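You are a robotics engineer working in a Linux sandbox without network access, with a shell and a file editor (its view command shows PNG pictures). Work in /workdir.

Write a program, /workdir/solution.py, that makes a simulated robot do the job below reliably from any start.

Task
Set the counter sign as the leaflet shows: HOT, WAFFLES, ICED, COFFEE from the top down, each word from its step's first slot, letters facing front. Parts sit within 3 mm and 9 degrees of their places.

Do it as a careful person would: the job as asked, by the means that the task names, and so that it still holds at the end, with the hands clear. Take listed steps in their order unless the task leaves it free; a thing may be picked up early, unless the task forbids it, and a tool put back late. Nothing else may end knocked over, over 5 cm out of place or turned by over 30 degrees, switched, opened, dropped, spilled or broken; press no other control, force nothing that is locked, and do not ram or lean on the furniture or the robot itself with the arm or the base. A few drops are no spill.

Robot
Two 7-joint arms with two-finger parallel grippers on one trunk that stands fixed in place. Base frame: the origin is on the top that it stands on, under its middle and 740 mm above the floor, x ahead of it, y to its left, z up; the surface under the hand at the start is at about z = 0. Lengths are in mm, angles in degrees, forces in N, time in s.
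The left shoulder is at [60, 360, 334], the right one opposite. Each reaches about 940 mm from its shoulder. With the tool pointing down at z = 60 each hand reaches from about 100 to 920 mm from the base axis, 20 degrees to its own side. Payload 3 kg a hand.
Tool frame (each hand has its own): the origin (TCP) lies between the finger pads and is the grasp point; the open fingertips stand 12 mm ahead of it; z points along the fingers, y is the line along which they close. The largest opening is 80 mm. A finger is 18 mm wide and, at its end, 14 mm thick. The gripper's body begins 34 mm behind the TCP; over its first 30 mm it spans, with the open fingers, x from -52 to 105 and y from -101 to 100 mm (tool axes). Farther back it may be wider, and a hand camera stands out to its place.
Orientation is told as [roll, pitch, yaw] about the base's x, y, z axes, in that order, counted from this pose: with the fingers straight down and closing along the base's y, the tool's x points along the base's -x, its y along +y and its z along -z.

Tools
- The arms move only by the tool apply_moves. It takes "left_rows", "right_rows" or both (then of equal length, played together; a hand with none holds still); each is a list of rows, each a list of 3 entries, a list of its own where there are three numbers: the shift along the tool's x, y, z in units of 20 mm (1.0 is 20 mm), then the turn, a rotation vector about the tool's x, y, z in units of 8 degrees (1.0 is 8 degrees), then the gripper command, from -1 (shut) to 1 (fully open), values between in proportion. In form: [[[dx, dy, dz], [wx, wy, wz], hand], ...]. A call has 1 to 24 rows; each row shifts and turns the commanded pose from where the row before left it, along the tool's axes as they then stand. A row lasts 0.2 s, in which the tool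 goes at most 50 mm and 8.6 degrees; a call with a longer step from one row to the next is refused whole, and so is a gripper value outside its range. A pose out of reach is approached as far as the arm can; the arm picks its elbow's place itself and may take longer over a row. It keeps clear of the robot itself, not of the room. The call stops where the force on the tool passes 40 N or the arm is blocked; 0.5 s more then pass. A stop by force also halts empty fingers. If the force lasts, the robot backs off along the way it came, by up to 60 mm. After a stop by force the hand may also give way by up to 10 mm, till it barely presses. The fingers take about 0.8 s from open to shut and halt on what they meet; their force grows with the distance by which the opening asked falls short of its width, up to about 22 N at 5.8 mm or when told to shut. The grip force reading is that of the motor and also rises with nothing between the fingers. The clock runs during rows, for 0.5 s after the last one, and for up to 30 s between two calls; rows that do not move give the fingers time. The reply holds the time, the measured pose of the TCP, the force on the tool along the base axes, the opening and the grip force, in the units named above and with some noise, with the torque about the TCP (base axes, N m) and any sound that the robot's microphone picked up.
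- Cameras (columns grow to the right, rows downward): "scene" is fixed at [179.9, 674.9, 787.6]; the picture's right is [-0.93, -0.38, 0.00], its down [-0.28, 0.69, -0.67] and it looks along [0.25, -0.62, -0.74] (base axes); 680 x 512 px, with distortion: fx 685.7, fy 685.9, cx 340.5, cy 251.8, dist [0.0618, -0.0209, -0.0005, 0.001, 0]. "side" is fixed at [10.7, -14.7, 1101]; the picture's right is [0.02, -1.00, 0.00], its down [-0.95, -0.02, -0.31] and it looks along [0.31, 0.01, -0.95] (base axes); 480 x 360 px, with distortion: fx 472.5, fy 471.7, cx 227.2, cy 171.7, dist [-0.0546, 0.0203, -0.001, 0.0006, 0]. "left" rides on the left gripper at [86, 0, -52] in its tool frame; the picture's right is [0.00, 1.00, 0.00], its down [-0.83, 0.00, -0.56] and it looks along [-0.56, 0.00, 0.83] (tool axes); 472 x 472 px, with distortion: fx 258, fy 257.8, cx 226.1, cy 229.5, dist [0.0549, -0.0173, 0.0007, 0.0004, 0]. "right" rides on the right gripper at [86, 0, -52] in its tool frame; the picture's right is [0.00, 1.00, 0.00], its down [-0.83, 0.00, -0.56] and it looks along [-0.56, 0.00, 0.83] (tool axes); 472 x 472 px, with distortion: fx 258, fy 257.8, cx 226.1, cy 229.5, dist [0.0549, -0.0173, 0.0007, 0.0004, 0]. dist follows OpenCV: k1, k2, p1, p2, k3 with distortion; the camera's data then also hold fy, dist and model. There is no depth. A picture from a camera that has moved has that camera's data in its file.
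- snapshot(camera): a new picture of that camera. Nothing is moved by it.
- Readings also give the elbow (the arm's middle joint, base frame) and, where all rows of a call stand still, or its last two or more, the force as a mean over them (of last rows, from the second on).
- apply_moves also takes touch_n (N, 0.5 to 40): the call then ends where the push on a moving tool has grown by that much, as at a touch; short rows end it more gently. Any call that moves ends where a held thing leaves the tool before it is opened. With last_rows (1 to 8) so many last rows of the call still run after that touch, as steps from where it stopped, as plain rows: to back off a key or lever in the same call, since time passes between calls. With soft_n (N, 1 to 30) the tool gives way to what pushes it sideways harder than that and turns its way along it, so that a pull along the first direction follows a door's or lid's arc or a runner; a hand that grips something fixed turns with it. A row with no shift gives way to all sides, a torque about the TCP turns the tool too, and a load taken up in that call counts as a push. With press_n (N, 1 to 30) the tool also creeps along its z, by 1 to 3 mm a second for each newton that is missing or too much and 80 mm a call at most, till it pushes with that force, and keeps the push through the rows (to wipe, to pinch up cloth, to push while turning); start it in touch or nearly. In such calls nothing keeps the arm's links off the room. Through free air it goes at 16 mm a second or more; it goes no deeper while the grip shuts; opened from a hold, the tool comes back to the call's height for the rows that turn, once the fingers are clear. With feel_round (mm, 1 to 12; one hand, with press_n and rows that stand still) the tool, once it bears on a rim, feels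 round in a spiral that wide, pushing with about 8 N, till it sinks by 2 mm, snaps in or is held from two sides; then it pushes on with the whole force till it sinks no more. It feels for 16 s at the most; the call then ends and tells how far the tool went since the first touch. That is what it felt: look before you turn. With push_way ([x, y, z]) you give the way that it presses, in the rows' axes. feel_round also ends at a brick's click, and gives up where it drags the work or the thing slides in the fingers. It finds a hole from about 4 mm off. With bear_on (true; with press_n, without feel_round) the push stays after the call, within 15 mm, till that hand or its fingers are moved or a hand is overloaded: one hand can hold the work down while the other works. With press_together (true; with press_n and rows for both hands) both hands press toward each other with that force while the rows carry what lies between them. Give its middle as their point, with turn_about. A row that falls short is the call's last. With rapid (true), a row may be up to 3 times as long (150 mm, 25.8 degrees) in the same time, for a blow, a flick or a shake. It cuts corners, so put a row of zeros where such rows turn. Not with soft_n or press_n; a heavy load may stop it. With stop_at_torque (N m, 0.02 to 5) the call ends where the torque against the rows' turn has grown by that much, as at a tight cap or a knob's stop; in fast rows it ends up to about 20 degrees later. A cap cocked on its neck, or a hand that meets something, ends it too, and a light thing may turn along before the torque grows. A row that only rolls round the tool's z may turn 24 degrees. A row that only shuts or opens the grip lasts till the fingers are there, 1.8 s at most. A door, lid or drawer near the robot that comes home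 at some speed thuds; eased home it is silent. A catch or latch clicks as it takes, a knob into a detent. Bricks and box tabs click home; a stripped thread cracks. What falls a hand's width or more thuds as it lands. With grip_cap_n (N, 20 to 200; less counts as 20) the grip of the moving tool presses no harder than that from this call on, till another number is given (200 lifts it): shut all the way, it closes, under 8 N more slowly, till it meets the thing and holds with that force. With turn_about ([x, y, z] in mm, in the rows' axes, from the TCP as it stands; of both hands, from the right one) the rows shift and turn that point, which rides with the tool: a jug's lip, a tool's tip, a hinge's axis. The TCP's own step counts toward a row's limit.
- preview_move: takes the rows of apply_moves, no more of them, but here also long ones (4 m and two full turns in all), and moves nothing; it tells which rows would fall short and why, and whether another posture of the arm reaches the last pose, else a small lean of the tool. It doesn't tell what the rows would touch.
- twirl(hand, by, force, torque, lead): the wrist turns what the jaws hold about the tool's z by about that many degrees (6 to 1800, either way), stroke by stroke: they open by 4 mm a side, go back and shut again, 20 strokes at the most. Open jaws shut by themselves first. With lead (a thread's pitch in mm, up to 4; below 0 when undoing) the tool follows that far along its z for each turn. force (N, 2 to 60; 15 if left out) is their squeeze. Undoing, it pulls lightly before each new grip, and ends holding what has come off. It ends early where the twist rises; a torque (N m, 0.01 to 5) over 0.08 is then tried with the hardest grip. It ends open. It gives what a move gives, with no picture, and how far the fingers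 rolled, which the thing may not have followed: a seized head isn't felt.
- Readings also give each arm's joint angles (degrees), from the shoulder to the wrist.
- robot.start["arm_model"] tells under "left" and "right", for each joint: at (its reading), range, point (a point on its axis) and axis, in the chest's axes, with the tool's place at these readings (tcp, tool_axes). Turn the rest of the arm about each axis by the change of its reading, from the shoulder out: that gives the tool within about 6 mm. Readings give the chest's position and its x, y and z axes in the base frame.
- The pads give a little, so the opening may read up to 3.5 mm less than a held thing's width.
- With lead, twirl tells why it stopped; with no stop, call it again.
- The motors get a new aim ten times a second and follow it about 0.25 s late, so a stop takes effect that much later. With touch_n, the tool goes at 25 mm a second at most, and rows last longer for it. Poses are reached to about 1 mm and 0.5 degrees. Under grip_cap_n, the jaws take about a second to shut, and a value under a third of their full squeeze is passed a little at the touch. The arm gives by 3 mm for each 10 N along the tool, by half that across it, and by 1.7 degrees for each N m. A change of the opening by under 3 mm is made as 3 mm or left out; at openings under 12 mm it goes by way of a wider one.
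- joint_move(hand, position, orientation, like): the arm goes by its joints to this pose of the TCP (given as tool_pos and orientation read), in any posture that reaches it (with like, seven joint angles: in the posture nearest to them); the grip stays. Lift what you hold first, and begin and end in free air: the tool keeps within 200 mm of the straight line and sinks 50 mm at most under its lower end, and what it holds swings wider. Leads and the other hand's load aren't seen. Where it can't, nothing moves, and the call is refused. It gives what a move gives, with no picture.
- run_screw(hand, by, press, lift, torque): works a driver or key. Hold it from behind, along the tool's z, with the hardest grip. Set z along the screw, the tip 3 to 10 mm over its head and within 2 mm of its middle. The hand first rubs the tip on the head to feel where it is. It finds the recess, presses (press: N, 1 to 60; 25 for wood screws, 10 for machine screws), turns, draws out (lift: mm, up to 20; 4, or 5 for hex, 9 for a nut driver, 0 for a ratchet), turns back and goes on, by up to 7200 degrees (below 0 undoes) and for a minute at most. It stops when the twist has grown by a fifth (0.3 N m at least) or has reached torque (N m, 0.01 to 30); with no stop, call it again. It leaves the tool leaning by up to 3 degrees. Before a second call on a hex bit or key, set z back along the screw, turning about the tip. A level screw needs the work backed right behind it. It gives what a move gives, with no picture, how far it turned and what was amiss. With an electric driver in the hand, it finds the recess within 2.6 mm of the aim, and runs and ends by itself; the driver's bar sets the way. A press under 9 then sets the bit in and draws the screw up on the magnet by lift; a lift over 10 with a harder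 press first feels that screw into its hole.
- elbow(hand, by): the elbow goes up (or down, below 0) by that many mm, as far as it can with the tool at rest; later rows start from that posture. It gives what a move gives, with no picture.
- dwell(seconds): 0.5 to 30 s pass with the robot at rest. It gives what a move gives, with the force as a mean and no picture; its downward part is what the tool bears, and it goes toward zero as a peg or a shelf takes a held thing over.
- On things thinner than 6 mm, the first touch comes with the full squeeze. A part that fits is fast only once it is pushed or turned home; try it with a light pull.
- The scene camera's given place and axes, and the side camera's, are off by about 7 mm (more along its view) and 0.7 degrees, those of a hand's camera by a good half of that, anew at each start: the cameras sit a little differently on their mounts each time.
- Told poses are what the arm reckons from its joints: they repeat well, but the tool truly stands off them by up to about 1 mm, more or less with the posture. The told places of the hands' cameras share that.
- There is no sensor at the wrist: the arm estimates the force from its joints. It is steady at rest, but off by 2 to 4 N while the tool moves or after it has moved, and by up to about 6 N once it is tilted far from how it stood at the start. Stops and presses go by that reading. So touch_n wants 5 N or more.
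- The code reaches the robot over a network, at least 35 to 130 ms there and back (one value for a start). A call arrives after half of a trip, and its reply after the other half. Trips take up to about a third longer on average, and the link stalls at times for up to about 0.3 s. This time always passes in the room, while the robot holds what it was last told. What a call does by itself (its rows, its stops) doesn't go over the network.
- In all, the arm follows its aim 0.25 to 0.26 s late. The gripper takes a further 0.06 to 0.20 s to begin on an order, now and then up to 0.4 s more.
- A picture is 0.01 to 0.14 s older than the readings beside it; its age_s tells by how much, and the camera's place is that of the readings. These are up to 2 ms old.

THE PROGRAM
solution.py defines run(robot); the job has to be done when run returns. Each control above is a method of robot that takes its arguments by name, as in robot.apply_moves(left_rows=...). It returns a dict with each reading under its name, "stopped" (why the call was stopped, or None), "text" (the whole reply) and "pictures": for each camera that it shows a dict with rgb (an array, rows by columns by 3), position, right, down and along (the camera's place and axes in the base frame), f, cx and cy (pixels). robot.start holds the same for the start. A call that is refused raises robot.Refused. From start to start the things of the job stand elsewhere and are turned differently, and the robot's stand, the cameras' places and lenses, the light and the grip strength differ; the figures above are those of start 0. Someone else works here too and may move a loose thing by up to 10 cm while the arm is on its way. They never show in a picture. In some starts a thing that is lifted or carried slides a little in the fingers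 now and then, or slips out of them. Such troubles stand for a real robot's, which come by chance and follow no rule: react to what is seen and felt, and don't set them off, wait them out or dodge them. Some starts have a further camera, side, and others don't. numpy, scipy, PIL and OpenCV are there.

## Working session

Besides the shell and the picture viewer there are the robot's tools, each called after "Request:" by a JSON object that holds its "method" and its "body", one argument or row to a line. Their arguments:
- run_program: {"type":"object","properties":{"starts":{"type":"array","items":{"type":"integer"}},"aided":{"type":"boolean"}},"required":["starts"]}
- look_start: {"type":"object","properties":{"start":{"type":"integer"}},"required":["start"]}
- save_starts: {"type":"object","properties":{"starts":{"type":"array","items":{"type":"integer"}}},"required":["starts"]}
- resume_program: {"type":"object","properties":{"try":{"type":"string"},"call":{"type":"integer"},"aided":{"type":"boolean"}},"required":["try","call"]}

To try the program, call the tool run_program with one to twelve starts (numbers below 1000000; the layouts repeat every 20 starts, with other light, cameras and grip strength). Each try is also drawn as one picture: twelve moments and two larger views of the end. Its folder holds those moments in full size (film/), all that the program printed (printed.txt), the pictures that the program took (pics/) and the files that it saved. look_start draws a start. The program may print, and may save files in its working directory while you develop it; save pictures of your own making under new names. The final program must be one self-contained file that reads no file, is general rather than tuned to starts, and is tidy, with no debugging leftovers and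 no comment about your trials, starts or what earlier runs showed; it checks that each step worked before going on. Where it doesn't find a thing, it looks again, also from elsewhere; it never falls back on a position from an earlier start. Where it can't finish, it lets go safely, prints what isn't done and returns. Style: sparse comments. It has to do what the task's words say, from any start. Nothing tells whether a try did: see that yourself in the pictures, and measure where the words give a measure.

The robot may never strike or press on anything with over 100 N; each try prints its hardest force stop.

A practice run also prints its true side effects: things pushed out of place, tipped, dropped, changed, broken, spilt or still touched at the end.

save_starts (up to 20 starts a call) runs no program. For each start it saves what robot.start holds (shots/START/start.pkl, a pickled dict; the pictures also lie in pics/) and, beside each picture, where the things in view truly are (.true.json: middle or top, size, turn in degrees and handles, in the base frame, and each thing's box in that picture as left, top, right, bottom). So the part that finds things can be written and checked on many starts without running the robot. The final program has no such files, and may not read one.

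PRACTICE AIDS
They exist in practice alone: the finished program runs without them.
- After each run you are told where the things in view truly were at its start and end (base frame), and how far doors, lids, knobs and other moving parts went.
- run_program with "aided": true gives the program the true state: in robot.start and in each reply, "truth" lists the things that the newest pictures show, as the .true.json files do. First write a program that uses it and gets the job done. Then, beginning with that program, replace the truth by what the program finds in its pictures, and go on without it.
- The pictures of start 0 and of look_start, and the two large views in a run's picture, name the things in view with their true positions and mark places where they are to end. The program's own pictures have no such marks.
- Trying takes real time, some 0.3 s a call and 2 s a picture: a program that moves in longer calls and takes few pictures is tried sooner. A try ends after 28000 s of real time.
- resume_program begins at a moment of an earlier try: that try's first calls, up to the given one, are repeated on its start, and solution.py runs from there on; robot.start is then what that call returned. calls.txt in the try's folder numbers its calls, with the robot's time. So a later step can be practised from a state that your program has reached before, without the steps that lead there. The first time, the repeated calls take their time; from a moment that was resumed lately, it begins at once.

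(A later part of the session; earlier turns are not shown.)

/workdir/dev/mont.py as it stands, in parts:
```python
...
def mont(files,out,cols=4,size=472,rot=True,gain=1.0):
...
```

View /workdir/view/a.png

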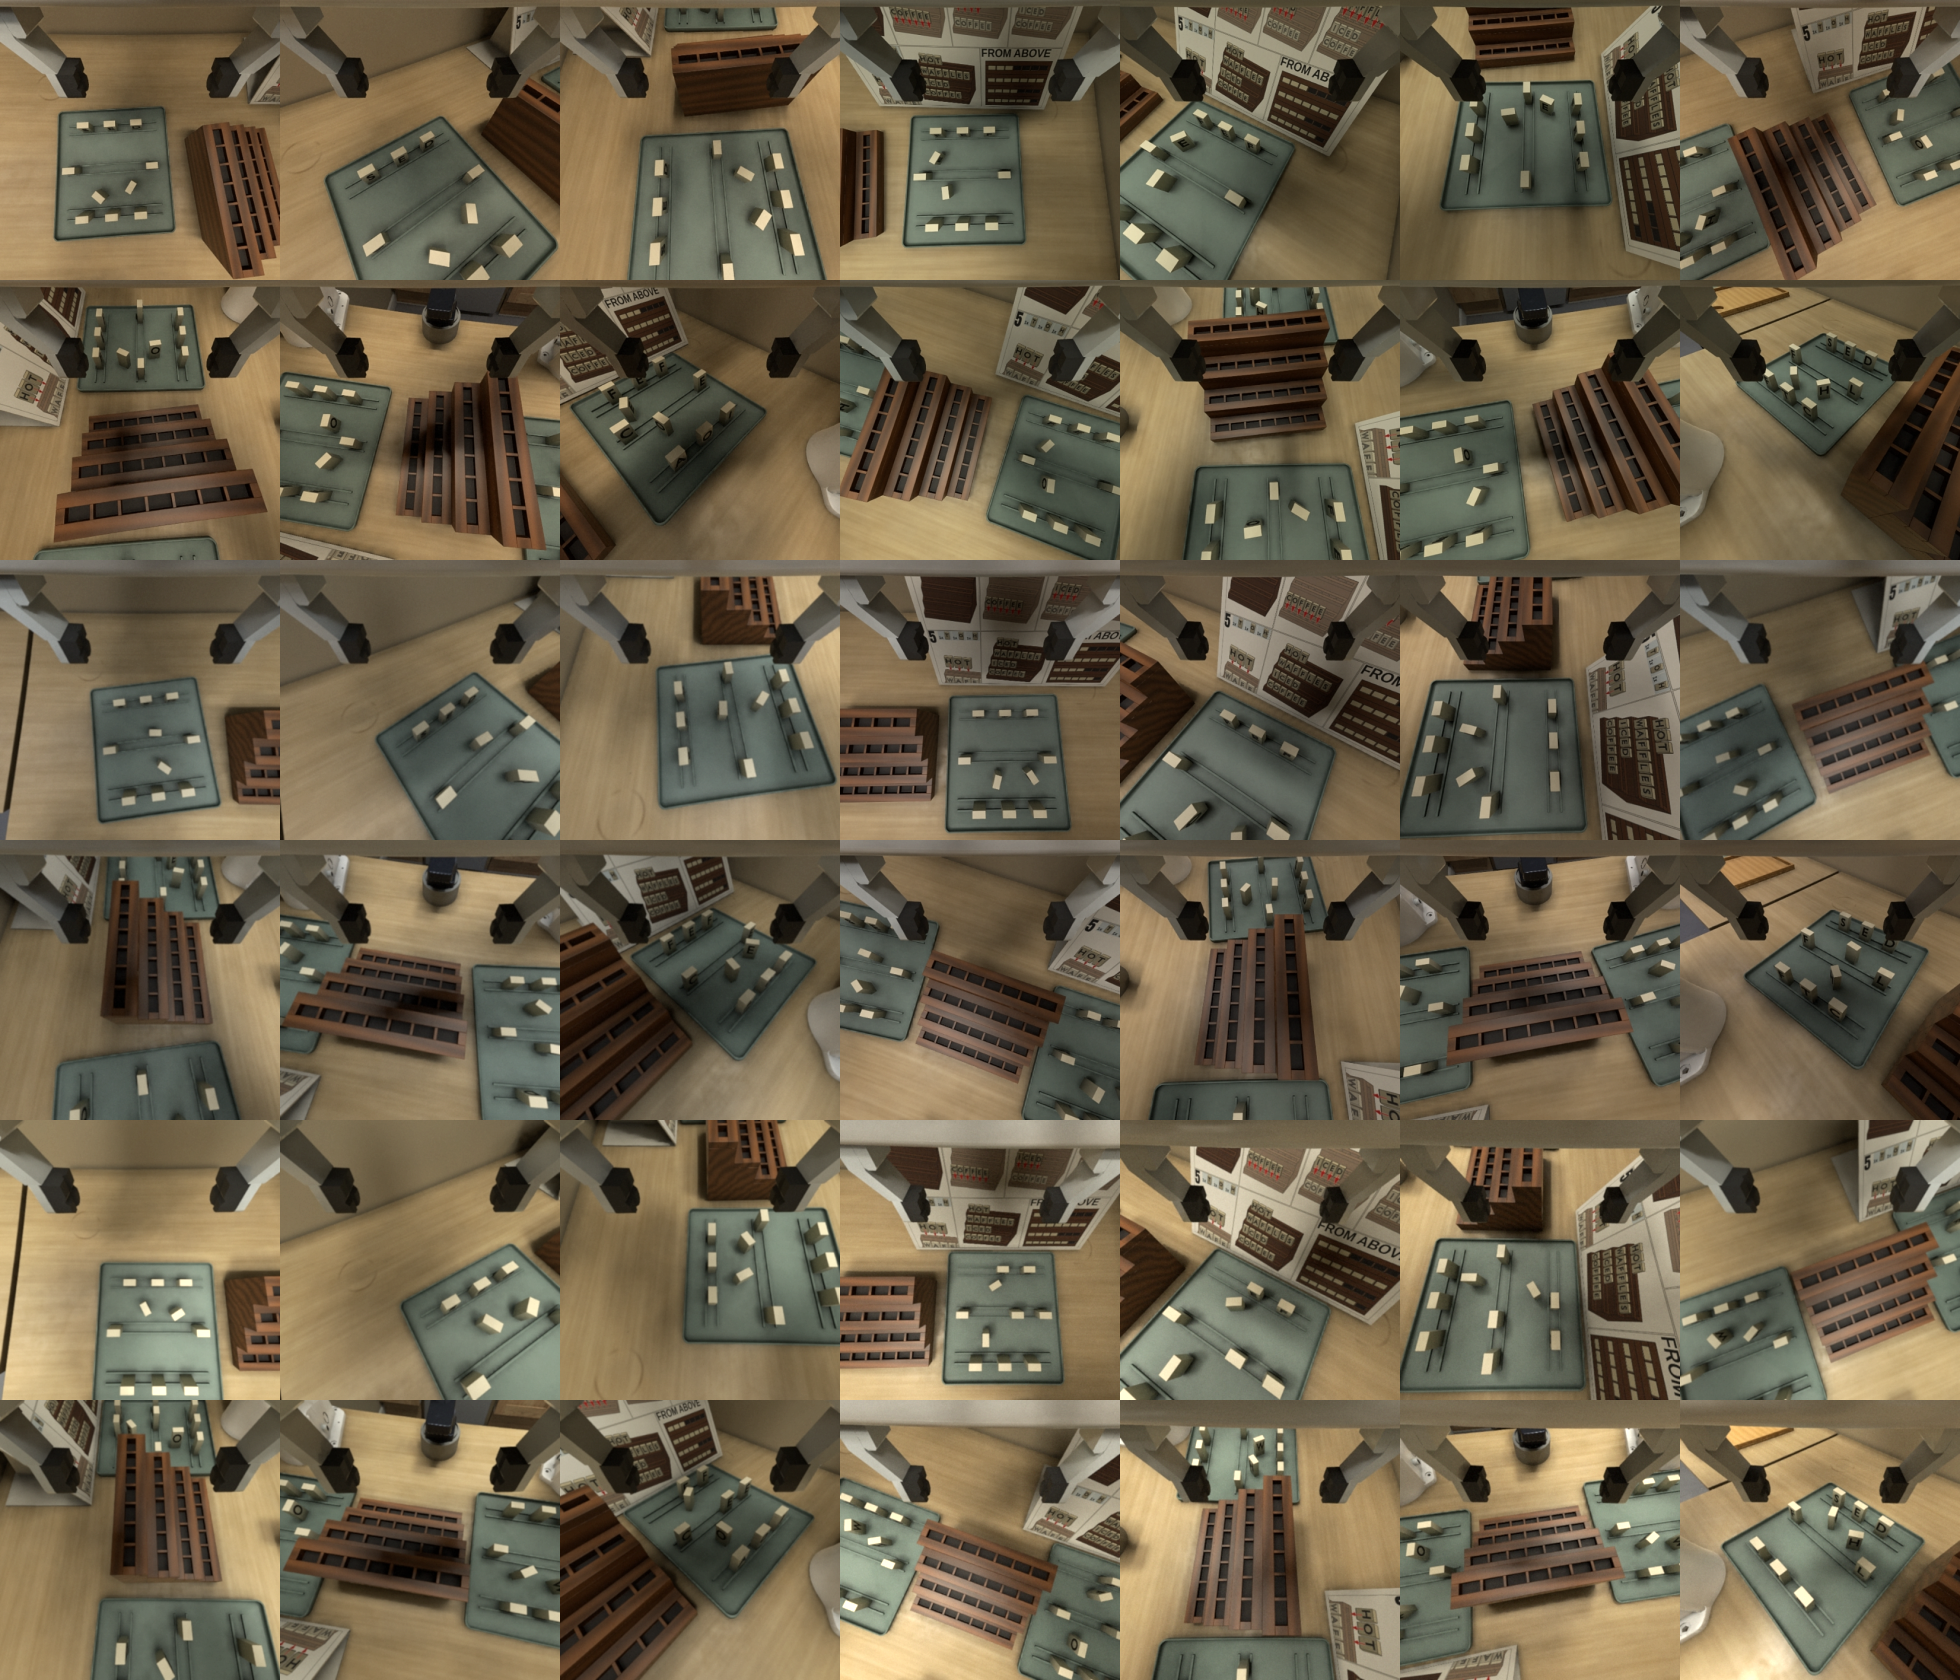

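```bash
cd /workdir; ls; ls dev src runs | head -80; cat src/10_base.py; cat src/40_arm.py
```

```text
dev
pics
runs
shots
solution.py
src
start0
view
dev:
geo0.py
mini.py
mont.py
ortho.py

runs:
002_start0
003_start0
004_start0
005_start0
006_start0
007_start21
007_start22
007_start24
007_start25
007_start27
007_start29
007_start32
007_start34
007_start35
007_start36
007_start37
007_start39

src:
10_base.py
40_arm.py
"""Sets the counter sign: stands the letter tiles in the slots of the stepped stand.

Lengths are in mm and angles in degrees. A pose is a 4 x 4 matrix in the base frame. The axes of
the stand and of a tile are x in reading direction, y to the back and z up.
"""
import itertools
from collections import Counter

import cv2
import numpy as np
from scipy import ndimage
from scipy.optimize import least_squares
from scipy.spatial.transform import Rotation

WORDS = ("COFFEE", "ICED", "WAFFLES", "HOT")  # the leaflet's order, from the lowest step up
HANDS = ("left", "right")
UP = np.array([0.0, 0.0, 1.0])

TILE_HALF = np.array([13.0, 7.0, 22.0])
TRAY_FLOOR = 4.0
STAND_HALF_LENGTH = 116.5
STEP_DEPTH = 46.0
STEP_TOPS = (26.0, 60.0, 94.0, 128.0)
SLOTS_PER_STEP = 7
SLOT_PITCH = 31.0
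SLOT_HALF = (13.6, 7.6)
SLOT_DEPTH = 10.0

FINGERTIP = 12.4  # ahead of the TCP
GRIP_DEPTH = 10.0  # of the fingertips under a tile's top; deeper, the hand would hit the steps


# ---------------------------------------------------------------- geometry

def unit(v):
    return v / np.maximum(np.linalg.norm(v, axis=-1, keepdims=True), 1e-9)


def pose(place=(0, 0, 0), turn=(0, 0, 0)):
    """The pose at a place, turned by a rotation vector or matrix."""
    result = np.eye(4)
    turn = np.asarray(turn, float)
    result[:3, :3] = turn if turn.ndim == 2 else cv2.Rodrigues(np.radians(turn))[0]
    result[:3, 3] = place
    return result


def level_pose(place, yaw):
    return pose(place, (0, 0, yaw))


def tool_pose(place, yaw=0.0, pitch=0.0, roll=0.0):
    turn = Rotation.from_euler("xyz", [roll, pitch, yaw], degrees=True).as_matrix()
    return pose(place, turn @ np.diag([-1.0, 1.0, -1.0]))


def inverse(frame):
    return pose(-frame[:3, :3].T @ frame[:3, 3], frame[:3, :3].T)


def shifted(frame, by):
    result = frame.copy()
    result[:3, 3] += by
    return result


def nudged(frame, step):
    """The pose shifted by step[:3] and turned about its own origin by step[3:], in base axes."""
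    return pose(frame[:3, 3] + step[:3], pose(turn=step[3:6])[:3, :3] @ frame[:3, :3])


def carry(frame, points):
    return np.asarray(points, float) @ frame[:3, :3].T + frame[:3, 3]


def turn_between(a, b):
    return Rotation.from_matrix(b[:3, :3] @ a[:3, :3].T).as_rotvec(degrees=True)


def distance(a, b):
    return float(np.linalg.norm(a[:3, 3] - b[:3, 3]))


def yaw_of(frame):
    return float(np.degrees(np.arctan2(frame[1, 0], frame[0, 0])))


def wrap(angle):
    return (angle + 180.0) % 360.0 - 180.0


def lattice(*axes):
    return np.stack(np.meshgrid(*axes, indexing="ij"), -1).reshape(-1, len(axes)).astype(float)


class Boxes:
    """A set of solid boxes, each given as (pose, half sizes)."""

    def __init__(self, boxes):
        self.boxes = list(boxes)
        self.turns = np.array([b[0][:3, :3] for b in self.boxes]).reshape(-1, 3, 3)
        self.places = np.array([b[0][:3, 3] for b in self.boxes]).reshape(-1, 3)
        self.halves = np.array([b[1] for b in self.boxes], float).reshape(-1, 1, 3)

    def local(self, points):
        return (points.reshape(1, -1, 3) - self.places[:, None]) @ self.turns

    def clearance(self, points):
        """Signed distance of each point from the nearest box."""
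        if not self.boxes:
            return np.full(points.shape[:-1], np.inf)
        over = np.abs(self.local(points)) - self.halves
        gap = np.linalg.norm(np.maximum(over, 0), axis=2) + np.minimum(over.max(axis=2), 0)
        return gap.min(axis=0).reshape(points.shape[:-1])

    def hide(self, points, eye, spare=1.0):
        """Which points have a box between them and the eye."""
        if not self.boxes:
            return np.zeros(points.shape[:-1], bool)
        start = self.local(eye)
        ray = self.local(points) - start
        ray[np.abs(ray) < 1e-9] = 1e-9
        a, b = (-self.halves - start) / ray, (self.halves - start) / ray
        enter, leave = np.minimum(a, b).max(axis=2), np.maximum(a, b).min(axis=2)
        end = 1 - spare / np.linalg.norm(ray, axis=2)
        hit = (enter < np.minimum(leave, end)) & (leave > 0)
        return hit.any(axis=0).reshape(points.shape[:-1])


def slot_middle(step, slot):
    return np.array([(slot - (SLOTS_PER_STEP - 1) / 2) * SLOT_PITCH,
                     (step - 1.5) * STEP_DEPTH, STEP_TOPS[step]])


def seat_pose(stand, step, slot):
    """The pose of a tile that sits in this slot."""
    return stand @ pose(slot_middle(step, slot) + UP * (TILE_HALF[2] - SLOT_DEPTH))


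def stand_boxes(stand, shrink=0.0):
    return [(stand @ pose((0, (step - 1.5) * STEP_DEPTH, top / 2)),
             np.array([STAND_HALF_LENGTH, STEP_DEPTH / 2, top / 2]) - shrink)
            for step, top in enumerate(STEP_TOPS)]


# ---------------------------------------------------------------- arms

class Reach:
    """Kinematics of one arm with its elbow upright over the line from shoulder to wrist."""

    def __init__(self, start, hand):
        model = start["arm_model"][hand]
        points, axes = np.array(model["point"]), np.array(model["axis"])
        tool_z = np.array(model["tool_axes"])[2]
        self.shoulder = points[1] + np.array(start["chest position"])
        self.side = np.sign(self.shoulder[1])
        self.upper = np.linalg.norm(points[3] - points[1])
        self.fore = np.linalg.norm(points[4] - points[3])
        self.bend = np.arccos(abs(unit(points[4] - points[3]) @ axes[4]))
        to_wrist = points[4] - np.array(model["tcp"])
        self.length = -to_wrist @ tool_z
        self.offset = np.linalg.norm(to_wrist + self.length * tool_z)
        self.ranges = np.array(model["range"])

    def solve(self, tools):
        """For each tool pose: wrist point, elbow point, its span and the last three joints."""
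        x, y, z, tcp = (tools[:, None, :3, i] for i in range(4))
        roll = np.radians(np.arange(-180.0, 181.0, 6.0))[None]
        _, _, _, twist, _, skew = self._posture(x, y, z, tcp, roll)
        crossing = (skew[:, :-1] * skew[:, 1:] <= 0)
        cost = np.where(crossing, np.abs(twist[:, :-1]), np.inf)
        best, rows = cost.argmin(axis=1), np.arange(len(tools))
        a, b = skew[rows, best], skew[rows, best + 1]
        roll = roll[0, best] + np.radians(6.0) * np.clip(a / np.where(a == b, 1, a - b), 0, 1)
        wrist, elbow, span, twist, flex, _ = (
            v[:, 0] for v in self._posture(x, y, z, tcp, roll[:, None]))
        span = np.where(np.isfinite(cost[rows, best]), span, 0.0)
        low, high = self.ranges[6]
        middle = (low + high) / 2
        last = middle + wrap(-self.side * np.degrees(roll) - middle)
        return wrist, elbow, span, np.stack([twist, flex, last], axis=1)

    def _posture(self, x, y, z, tcp, roll):
        out = -np.cos(roll)[..., None] * x + np.sin(roll)[..., None] * y
        wrist = tcp - self.length * z - self.offset * out
        line = wrist - self.shoulder
        span = np.linalg.norm(line, axis=-1)
        along = unit(line)
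        normal = unit(np.cross(UP, along))
        rise = np.cross(along, normal)
        cos = (span ** 2 + self.fore ** 2 - self.upper ** 2) / (2 * span * self.fore)
        dip = np.arccos(np.clip(cos, -1, 1))[..., None]
        elbow = wrist - self.fore * (np.cos(dip) * along - np.sin(dip) * rise)
        forearm = np.cos(dip + self.bend) * along - np.sin(dip + self.bend) * rise
        hinge = np.cross(out, z)
        twist = np.degrees(np.arccos(np.clip((hinge * normal).sum(-1), -1, 1)))
        flex = np.degrees(np.arctan2((forearm * out).sum(-1), (forearm * z).sum(-1)))
        return wrist, elbow, span, twist, flex, (forearm * hinge).sum(-1)
```

```bash
cd /workdir; cat solution.py; cat dev/mini.py; cat dev/mont.py; cat dev/geo0.py | head -80
```

```text
import numpy as np, time, pickle
from scipy.spatial.transform import Rotation as Rot
R0=np.diag([-1.,1,-1])
def ori(r,p,y): return Rot.from_euler('xyz',[r,p,y],degrees=True).as_matrix()@R0
class Rig:
    def __init__(s,robot):
        s.r=robot; s.last=dict(robot.start); s.grip={'left':1.,'right':1.}
    def pose(s,h): return np.array(s.last[h+'_tool_pos'],float), ori(*s.last[h+'_orientation'])
    def rows(s,h,p,R,g,step=40):
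        p0,Ra=s.pose(h)
        rv=Rot.from_matrix(Ra.T@R).as_rotvec(degrees=True)
        n=max(1,int(np.ceil(max(np.linalg.norm(p-p0)/step,np.linalg.norm(rv)/8.4))))
        out=[];Rc=Ra
        for i in range(n):
            out.append([list(Rc.T@(p-p0)/n/20),list(rv/n/8),g]); Rc=Rc@Rot.from_rotvec(rv/n,degrees=True).as_matrix()
        return out
    def go(s,h,p,R,g=None,step=40,**kw):
        if g is not None: s.grip[h]=g
        p=np.array(p,float)
        rows=s.rows(h,p,R,s.grip[h],step)
        for i in range(0,len(rows),24):
            t=time.time()
            r=s.r.apply_moves(**{h+'_rows':rows[i:i+24]},**kw)
            s.last.update(r)
            pp,RR=s.pose(h)
            if 0: print(h,'go',p.round(1),'n',len(rows),'err',(pp-p).round(2),Rot.from_matrix(RR@R.T).as_rotvec(degrees=True).round(2),'t',r['time'],'stop',r['stopped'],'pics',list(r.get('pictures',{})),'real %.1f'%(time.time()-t), r[h+'_joint angles'], r[h+'_ft_force'], r[h+'_finger_gap'],r[h+'_grip_force'])
            if r['stopped']: print(r['text']); break
        return r
    def snap(s,c):
        t=time.time()
        r=s.r.snapshot(camera=c)
        return r
def run(robot):
    g=Rig(robot); log=[]
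    def view(h,tag,x,y,z,yaw,pitch,snap=True):
        s=1 if h=='left' else -1
        g.go(h,[x,y*s,z],ori(0,pitch,yaw*s),1,step=45)
        if snap:
            q=g.snap(h); log.append((h,tag,{k:v for k,v in g.last.items() if k not in('pictures','arm_model')},q.get('truth'),dict(q['pictures'][h])))
    for h in ('left','right'):
        view(h,'a',430,270,300,0,25)
        view(h,'b',420,330,230,-30,5)
        view(h,'c',400,270,230,-90,15)
        view(h,'p',430,340,400,-45,0,False)
    for h in ('left','right'):
        view(h,'d',400,20,290,-20,25)
        view(h,'e',350,40,250,-90,15)
        view(h,'f',330,20,260,-170,15)
        view(h,'x',330,0,260,-45,0,False)
        view(h,'g',230,-190,200,-45,0)
        view(h,'x',380,0,280,-45,0,False)
        view(h,'p',430,340,400,-45,0,False)
    pickle.dump(log,open('log.pkl','wb'))
import numpy as np, time, pickle
from scipy.spatial.transform import Rotation as Rot
R0=np.diag([-1.,1,-1])
def ori(r,p,y): return Rot.from_euler('xyz',[r,p,y],degrees=True).as_matrix()@R0
class Rig:
    def __init__(s,robot):
        s.r=robot; s.last=dict(robot.start); s.grip={'left':1.,'right':1.}
    def pose(s,h): return np.array(s.last[h+'_tool_pos'],float), ori(*s.last[h+'_orientation'])
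    def rows(s,h,p,R,g,step=40):
        p0,Ra=s.pose(h)
        rv=Rot.from_matrix(Ra.T@R).as_rotvec(degrees=True)
        n=max(1,int(np.ceil(max(np.linalg.norm(p-p0)/step,np.linalg.norm(rv)/8.4))))
        out=[];Rc=Ra
        for i in range(n):
            out.append([list(Rc.T@(p-p0)/n/20),list(rv/n/8),g]); Rc=Rc@Rot.from_rotvec(rv/n,degrees=True).as_matrix()
        return out
    def go(s,h,p,R,g=None,step=40,**kw):
        if g is not None: s.grip[h]=g
        p=np.array(p,float)
        rows=s.rows(h,p,R,s.grip[h],step)
        for i in range(0,len(rows),24):
            t=time.time()
            r=s.r.apply_moves(**{h+'_rows':rows[i:i+24]},**kw)
            s.last.update(r)
            pp,RR=s.pose(h)
            print(h,'go',p.round(1),'n',len(rows),'err',(pp-p).round(2),Rot.from_matrix(RR@R.T).as_rotvec(degrees=True).round(2),'t',r['time'],'stop',r['stopped'],'pics',list(r.get('pictures',{})),'real %.1f'%(time.time()-t), r[h+'_joint angles'], r[h+'_ft_force'], r[h+'_finger_gap'],r[h+'_grip_force'])
            if r['stopped']: print(r['text']); break
        return r
    def snap(s,c):
        t=time.time()
        r=s.r.snapshot(camera=c); print('snap',c,'real %.1f'%(time.time()-t),r.get('time'))
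        return r
import cv2,numpy as np,sys
def mont(files,out,cols=4,size=472,rot=True,gain=1.0):
    ims=[]
    for f in files:
        i=cv2.imread(f) if isinstance(f,str) else f
        if rot: i=cv2.rotate(i,cv2.ROTATE_180)
        i=cv2.resize(i,(size,size),interpolation=cv2.INTER_CUBIC if size>i.shape[0] else cv2.INTER_AREA)
        i=np.clip(i*gain,0,255).astype(np.uint8)
        if isinstance(f,str): cv2.putText(i,f.split('/')[-1],(4,14),0,0.5,(0,255,255),1)
        ims.append(i)
    while len(ims)%cols: ims.append(np.zeros_like(ims[0]))
    cv2.imwrite(out,np.vstack([np.hstack(ims[k:k+cols]) for k in range(0,len(ims),cols)]))
if __name__=='__main__':
    mont(sys.argv[4:],sys.argv[1],int(sys.argv[2]),int(sys.argv[3]),gain=1.4)
import numpy as np, cv2, pickle, sys
from scipy.spatial.transform import Rotation as Rot
from scipy.optimize import least_squares
log=pickle.load(open('runs/002_start0/log.pkl','rb'))
views=[l[3] for l in log if l[0]=='left'][4:]
def proj(p,P,c):
    R=np.array([p['right'],p['down'],p['along']])
    q=(P-p['position'])@R.T
    q=(q-c[:3])@Rot.from_rotvec(c[3:6],degrees=True).as_matrix()
    x=q[:,0]/q[:,2];y=q[:,1]/q[:,2];r2=x*x+y*y;k1,k2,p1,p2,k3=p['dist']
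    d=1+k1*r2+k2*r2**2+k3*r2**3
    return np.c_[p['f']*(x*d+2*p1*x*y+p2*(r2+2*x*x))+p['cx'],p['fy']*(y*d+p1*(r2+2*y*y)+2*p2*x*y)+p['cy']]
def world(L,s):
    a=np.radians(s[2]);c,n=np.cos(a),np.sin(a)
    return np.c_[s[0]+c*L[:,0]-n*L[:,1],s[1]+n*L[:,0]+c*L[:,1],L[:,2]]
# hand-picked corners (2x picture coordinates); stand frame: x along the row (reading direction), y to the back
obs=[]
def add(v,off,k,side,back,uv): obs.append((v,k,side,back,((uv[0]-off[0]+.5)/2-.5,(uv[1]-off[1]+.5)/2-.5)))
o=(944,0)
for k,(a,b) in enumerate([((1157,184),(1619,150)),((1137,266),(1649,229)),((1112,367),(1688,326)),((1078,496),(1739,452))]):
    add(2,o,k,1,0,a);add(2,o,k,-1,0,b)
add(2,o,3,-1,1,(1738,579))
o=(0,0)
add(1,o,0,-1,0,(764,177));add(1,o,0,1,0,(123,221));add(1,o,1,-1,0,(775,338));add(1,o,1,1,0,(130,378));add(1,o,2,-1,0,(786,502));add(1,o,2,1,0,(133,533));add(1,o,3,-1,0,(804,668));add(1,o,0,-1,1,(733,308));add(1,o,1,-1,1,(743,449));add(1,o,1,1,1,(175,476))
o=(0,944)
add(3,o,0,-1,0,(208,1156));add(3,o,3,-1,1,(739,1170));add(3,o,3,-1,0,(553,1184));add(3,o,3,1,0,(543,1664));add(3,o,3,1,1,(630,1664));add(3,o,2,1,0,(448,1606));add(3,o,1,1,0,(376,1563));add(3,o,0,1,0,(314,1524))
o=(944,944)
add(5,o,0,-1,0,(1588,1381));add(5,o,1,-1,0,(1519,1426));add(5,o,2,-1,0,(1430,1476));add(5,o,3,-1,0,(1326,1541));add(5,o,3,-1,1,(1220,1549))
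def res(x):
    c=x[:6];s=x[6:9];h=list(x[9:12])+[128.]
    out=[]
    for v,k,side,back,uv in obs:
        L=np.array([[side*116.5,-92+46*(k+back),h[k]]])
        out+=list(proj(views[v],world(L,s),c)[0]-uv)
    return np.array(out)
if __name__=='__main__':
    r=least_squares(res,[0]*6+[312,-40,-87,14,52,90]);print(r.x.round(2),np.round(r.fun,1))
    np.save('/tmp/x0.npy',r.x)
    x=r.x
    # rectify each step top from view 2 (and 3)
    rows=[]
    for v in (2,3,0):
      for k in range(4):
        h=(list(x[9:12])+[128.])[k]
        gx,gy=np.meshgrid(np.arange(-125,125,1/7.),np.arange(26,-26,-1/5.))
        L=np.c_[gx.ravel(),gy.ravel()-69+46*k,np.full(gx.size,h)]
        uv=proj(views[v],world(L,x[6:9]),x[:6]).astype(np.float32).reshape(gx.shape+(2,))
        im=cv2.remap(views[v]['rgb'][...,::-1],uv[...,0],uv[...,1],cv2.INTER_CUBIC).astype(np.float32)
        rows.append((255*np.clip(im*2/255,0,1)**.7).astype(np.uint8))
    cv2.imwrite('view/a.png',np.vstack(rows[:7]))
```

```bash
cd /workdir; python3 - <<'E'
import pickle,sys,cv2,numpy as np
sys.path.insert(0,'dev')
from mont import mont
log=pickle.load(open('runs/007_start21/log.pkl','rb'))
print([(l[0],l[1]) for l in log])
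print(log[0][2].keys())
print(log[0][3][:3])
print({k:(v if k!='rgb' else v.shape) for k,v in log[0][4].items()})
mont([l[4]['rgb'][...,::-1].copy() for l in log],'view/a.png',4,472)
s=pickle.load(open('shots/0/start.pkl','rb'))
print(s.keys())
E
```

```text
[('left', 'a'), ('left', 'b'), ('left', 'c'), ('right', 'a'), ('right', 'b'), ('right', 'c'), ('left', 'd'), ('left', 'e'), ('left', 'f'), ('left', 'g'), ('right', 'd'), ('right', 'e'), ('right', 'f'), ('right', 'g')]
dict_keys(['stopped', 'text', 'time', 'left_tool_pos', 'left_orientation', 'left_ft_force', 'left_ft_torque', 'left_finger_gap', 'left_grip_force', 'left_joint angles', 'left_elbow', 'right_tool_pos', 'right_orientation', 'right_ft_force', 'right_ft_torque', 'right_finger_gap', 'right_grip_force', 'right_joint angles', 'right_elbow', 'chest position', 'chest axes', 'truth', "left joints allow a turn about the tool's z of"])
[{'name': 'sign stand', 'centre': [368.0, 62.0, 64.0], 'size': [233.0, 184.0, 128.0], 'yaw': -90.0, 'tilt': 0, 'foot_top_z': [0.0, 128.0]}, {'name': 'letter c tile', 'centre': [266.0, 290.0, 26.0], 'size': [26.0, 15.0, 44.0], 'yaw': -84.0, 'tilt': 0, 'foot_top_z': [4.0, 48.0]}, {'name': 'letter o tile', 'centre': [252.0, -237.0, 26.0], 'size': [26.0, 15.0, 44.0], 'yaw': -88.0, 'tilt': 0, 'foot_top_z': [4.0, 48.0]}]
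{'position': array([373.1, 269.8, 383.5]), 'right': array([0.0029, 1.    , 0.0017]), 'down': array([ 0.9868, -0.0031,  0.1625]), 'along': array([ 0.1625,  0.0012, -0.9868]), 'f': 258.0, 'cx': 226.1, 'cy': 229.5, 'fy': 257.8, 'dist': array([ 0.0549, -0.0173,  0.0007,  0.0004,  0.    ]), 'model': 'radial', 'age_s': 0.025, 'rgb': (472, 472, 3)}
dict_keys(['stopped', 'text', 'time', 'left_tool_pos', 'left_orientation', 'left_ft_force', 'left_ft_torque', 'left_finger_gap', 'left_grip_force', 'left_joint angles', 'left_elbow', 'right_tool_pos', 'right_orientation', 'right_ft_force', 'right_ft_torque', 'right_finger_gap', 'right_grip_force', 'right_joint angles', 'right_elbow', 'chest position', 'chest axes', 'pictures', 'arm_model'])
```

View /workdir/view/a.png

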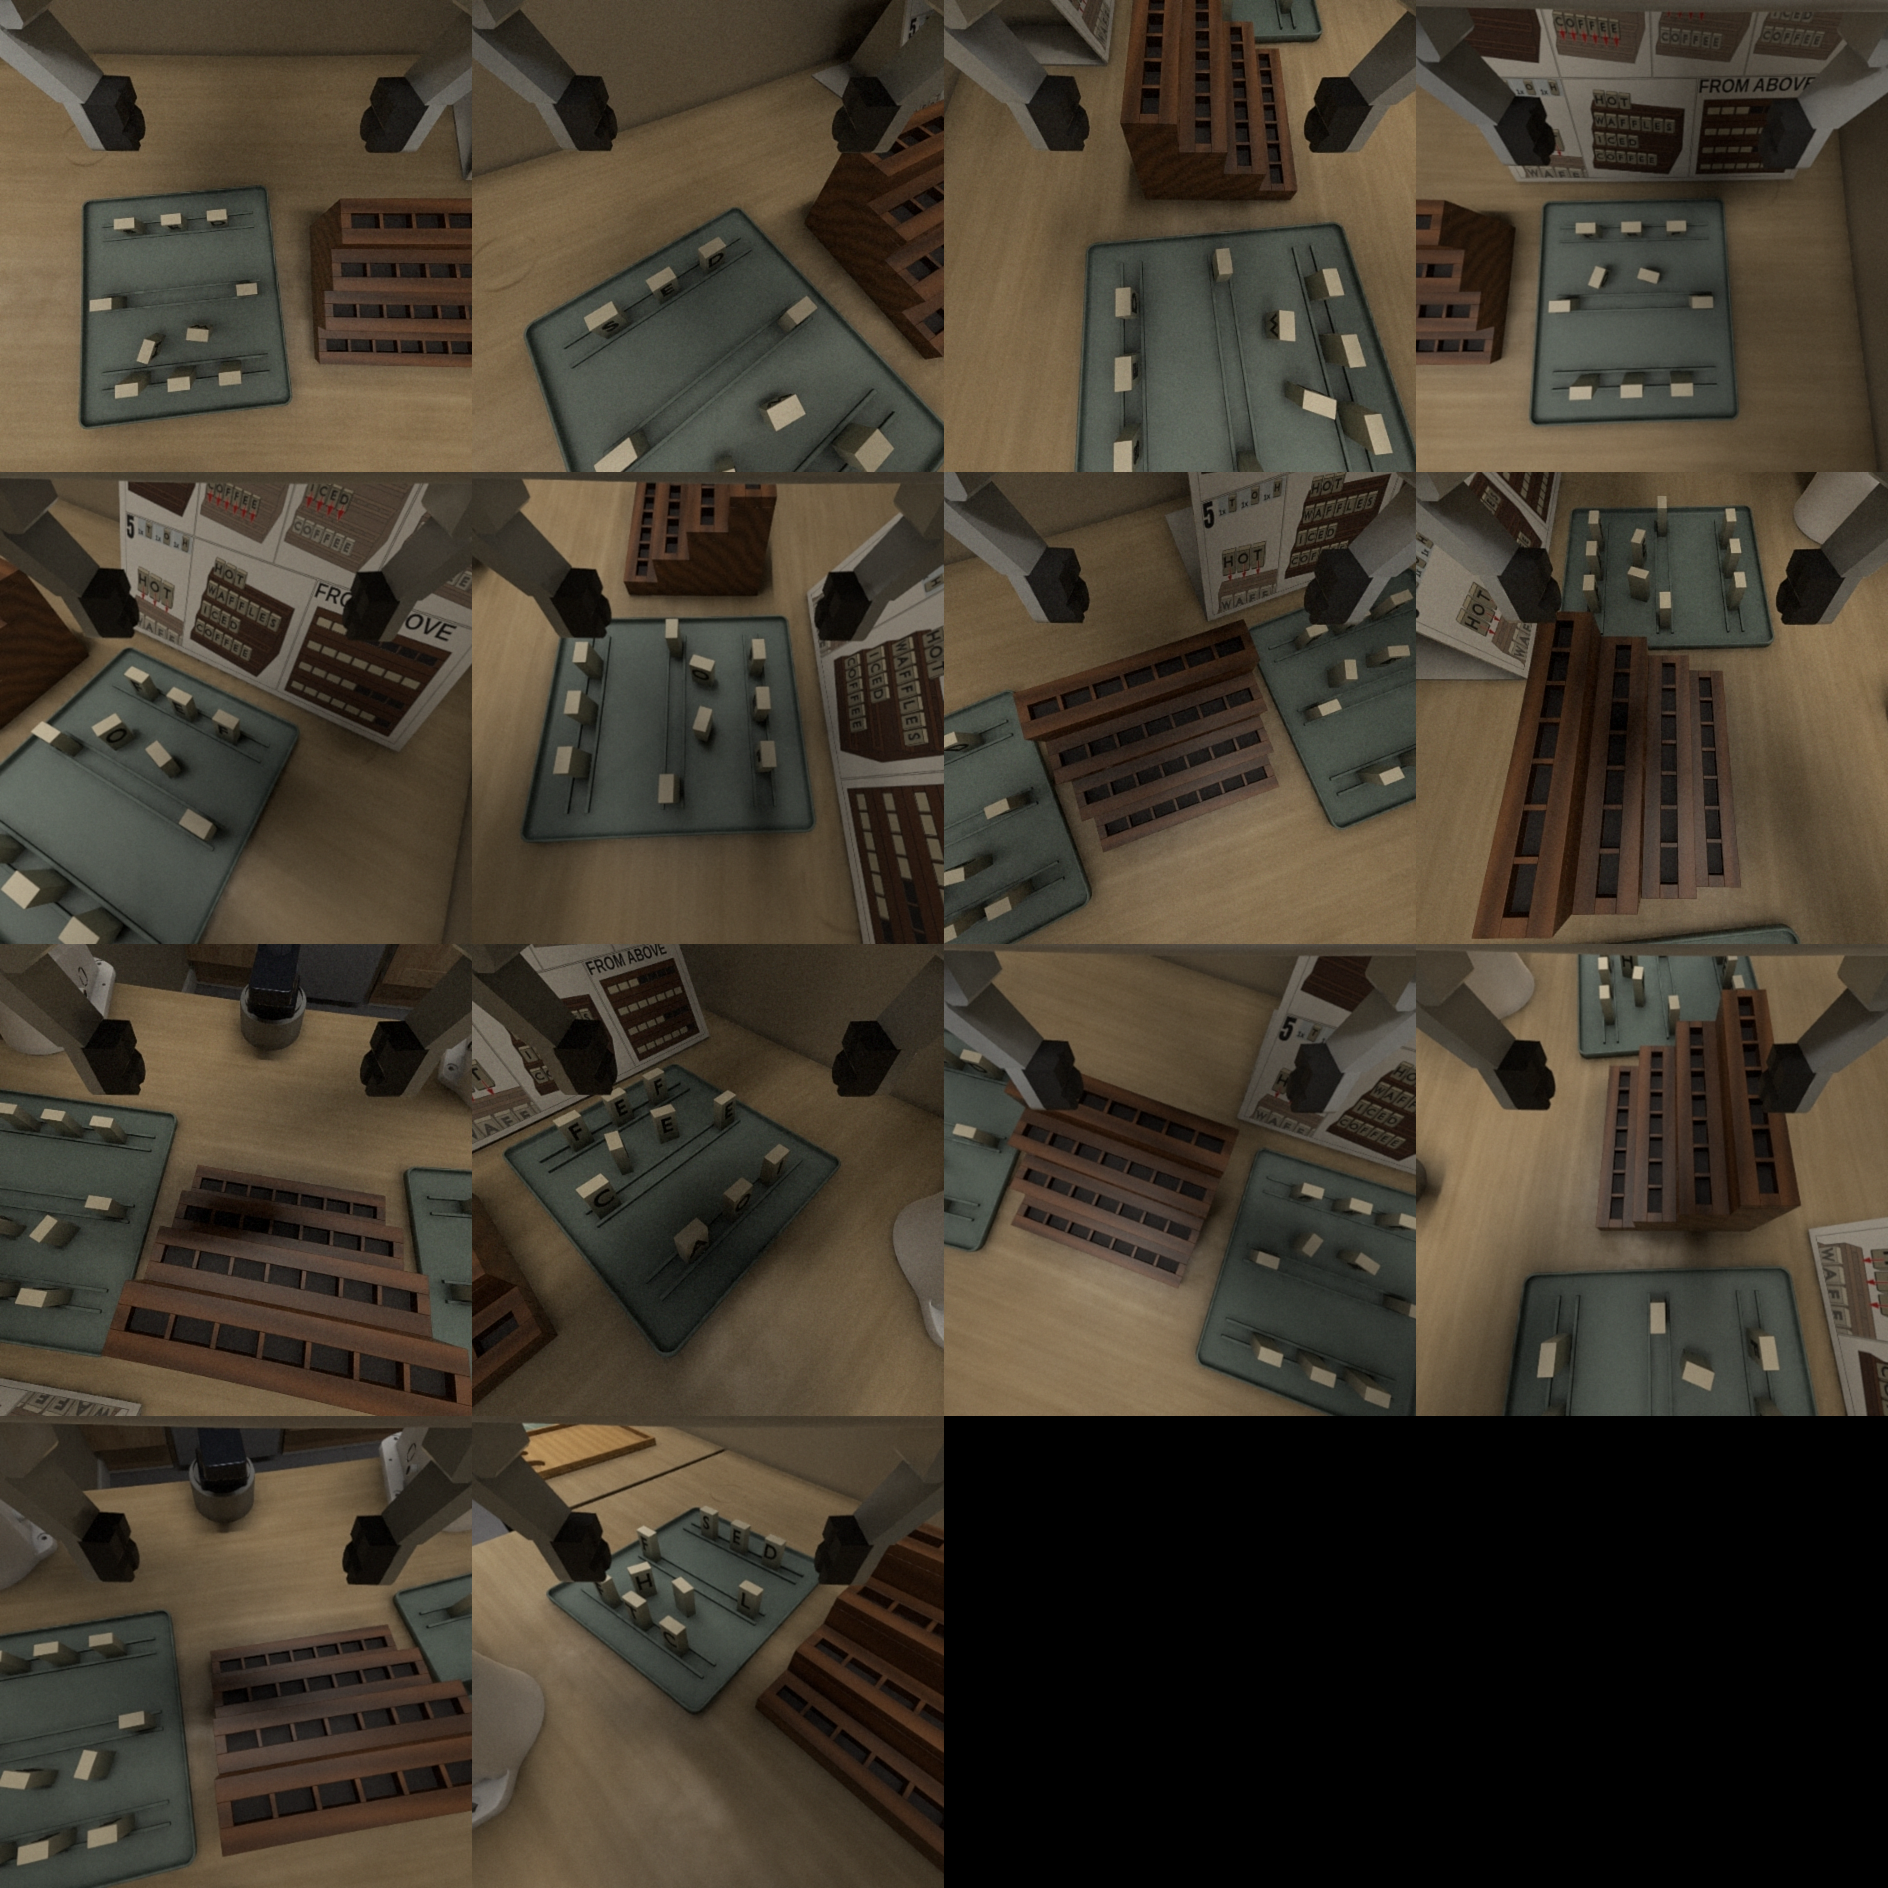

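View /workdir/start0/pics/000_scene.png

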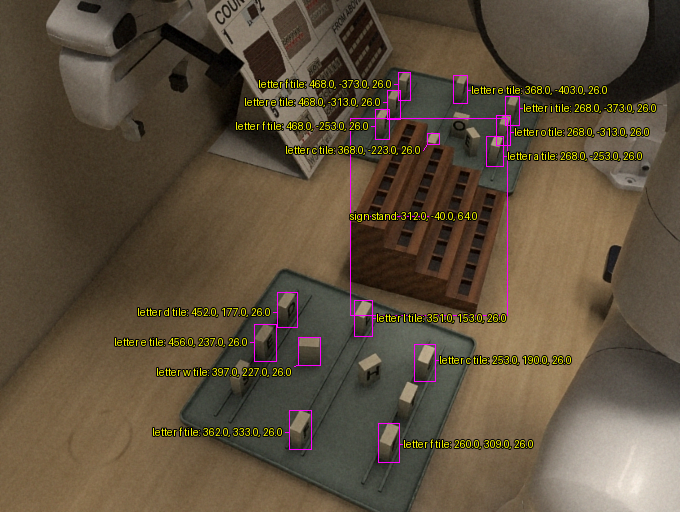

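```bash
cd /workdir; cat > dev/layouts.py <<'E'
import pickle,glob,json,numpy as np
def merge(items,out):
    for t in items:
        for o in out:
            if o['name']==t['name'] and np.hypot(*(np.array(o['centre'])-t['centre'])[:2])<3: break
        else: out.append(t)
def survey(n):
    return pickle.load(open(glob.glob(f'/workdir/runs/007_start{n}/log.pkl')[0],'rb'))
SURVEYS=[21,22,24,25,27,29,32,34,35,36,37,39]
def truth_of(log):
    out=[]
    for l in log: merge(l[3],out)
    return out
if __name__=='__main__':
    for n in SURVEYS:
        t=truth_of(survey(n))
        print(n,len(t),[ (x['name'][7].upper(),int(x['centre'][0]),int(x['centre'][1]),int(x['yaw'])) for x in t if 'tile' in x['name'] and abs(x['yaw']+90)>10],[(x['centre'][:2],x['yaw']) for x in t if 'stand' in x['name']], set(x['name'] for x in t if 'tile' not in x['name']))
E
python3 dev/layouts.py
python3 - <<'E'
import pickle,sys,cv2,numpy as np
sys.path.insert(0,'/workdir/dev')
from layouts import *
ims=[]
for n,i,(x,y) in [(21,7,(200,100)),(21,6,(150,130)),(24,7,(200,100)),(29,11,(130,230)),(35,8,(150,100)),(37,12,(100,100))]:
    im=survey(n)[i][4]['rgb'][y:y+160,x:x+160,::-1].astype(np.float32)
    im=255*np.clip(im/np.percentile(im,99),0,1)**.8
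    ims.append(cv2.resize(im,None,fx=3.5,fy=3.5,interpolation=cv2.INTER_CUBIC).clip(0,255).astype(np.uint8))
cv2.imwrite('/workdir/view/a.png',np.vstack([np.hstack(ims[:3]),np.hstack(ims[3:])]))
E
```

```text
21 16 [('W', 314, 331, 85)] [([368.0, 62.0], -90.0)] {'sign stand'}
22 16 [('E', 440, -289, 89), ('W', 314, 213, 168), ('F', 436, -331, 103)] [([358.0, -37.0], -93.0)] {'sign stand'}
24 16 [('W', 315, 371, -129)] [([343.0, 68.0], 7.0)] {'sign stand'}
25 16 [('W', 337, 129, 86)] [([321.0, -86.0], -92.0)] {'sign stand'}
27 16 [('W', 372, 252, 90)] [([318.0, -38.0], -90.0)] {'sign stand'}
29 16 [('E', 428, -324, -34), ('W', 430, 216, 106)] [([350.0, -41.0], -89.0)] {'sign stand'}
32 16 [('W', 408, 295, 152)] [([389.0, 57.0], -88.0)] {'sign stand'}
34 16 [('E', 379, -364, 131), ('W', 294, 214, 160)] [([289.0, -35.0], -89.0)] {'sign stand'}
35 16 [('E', 482, -307, 109), ('W', 427, 247, -53), ('F', 429, -292, -67)] [([376.0, -40.0], -89.0)] {'sign stand'}
36 16 [('W', 335, 270, 27), ('F', 381, -295, 123)] [([302.0, -36.0], -90.0)] {'sign stand'}
37 16 [('W', 428, 289, -153), ('F', 430, -251, 101)] [([330.0, -33.0], -90.0)] {'sign stand'}
39 16 [('E', 431, -242, -10), ('W', 319, 313, 27)] [([368.0, 62.0], -90.0)] {'sign stand'}
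```

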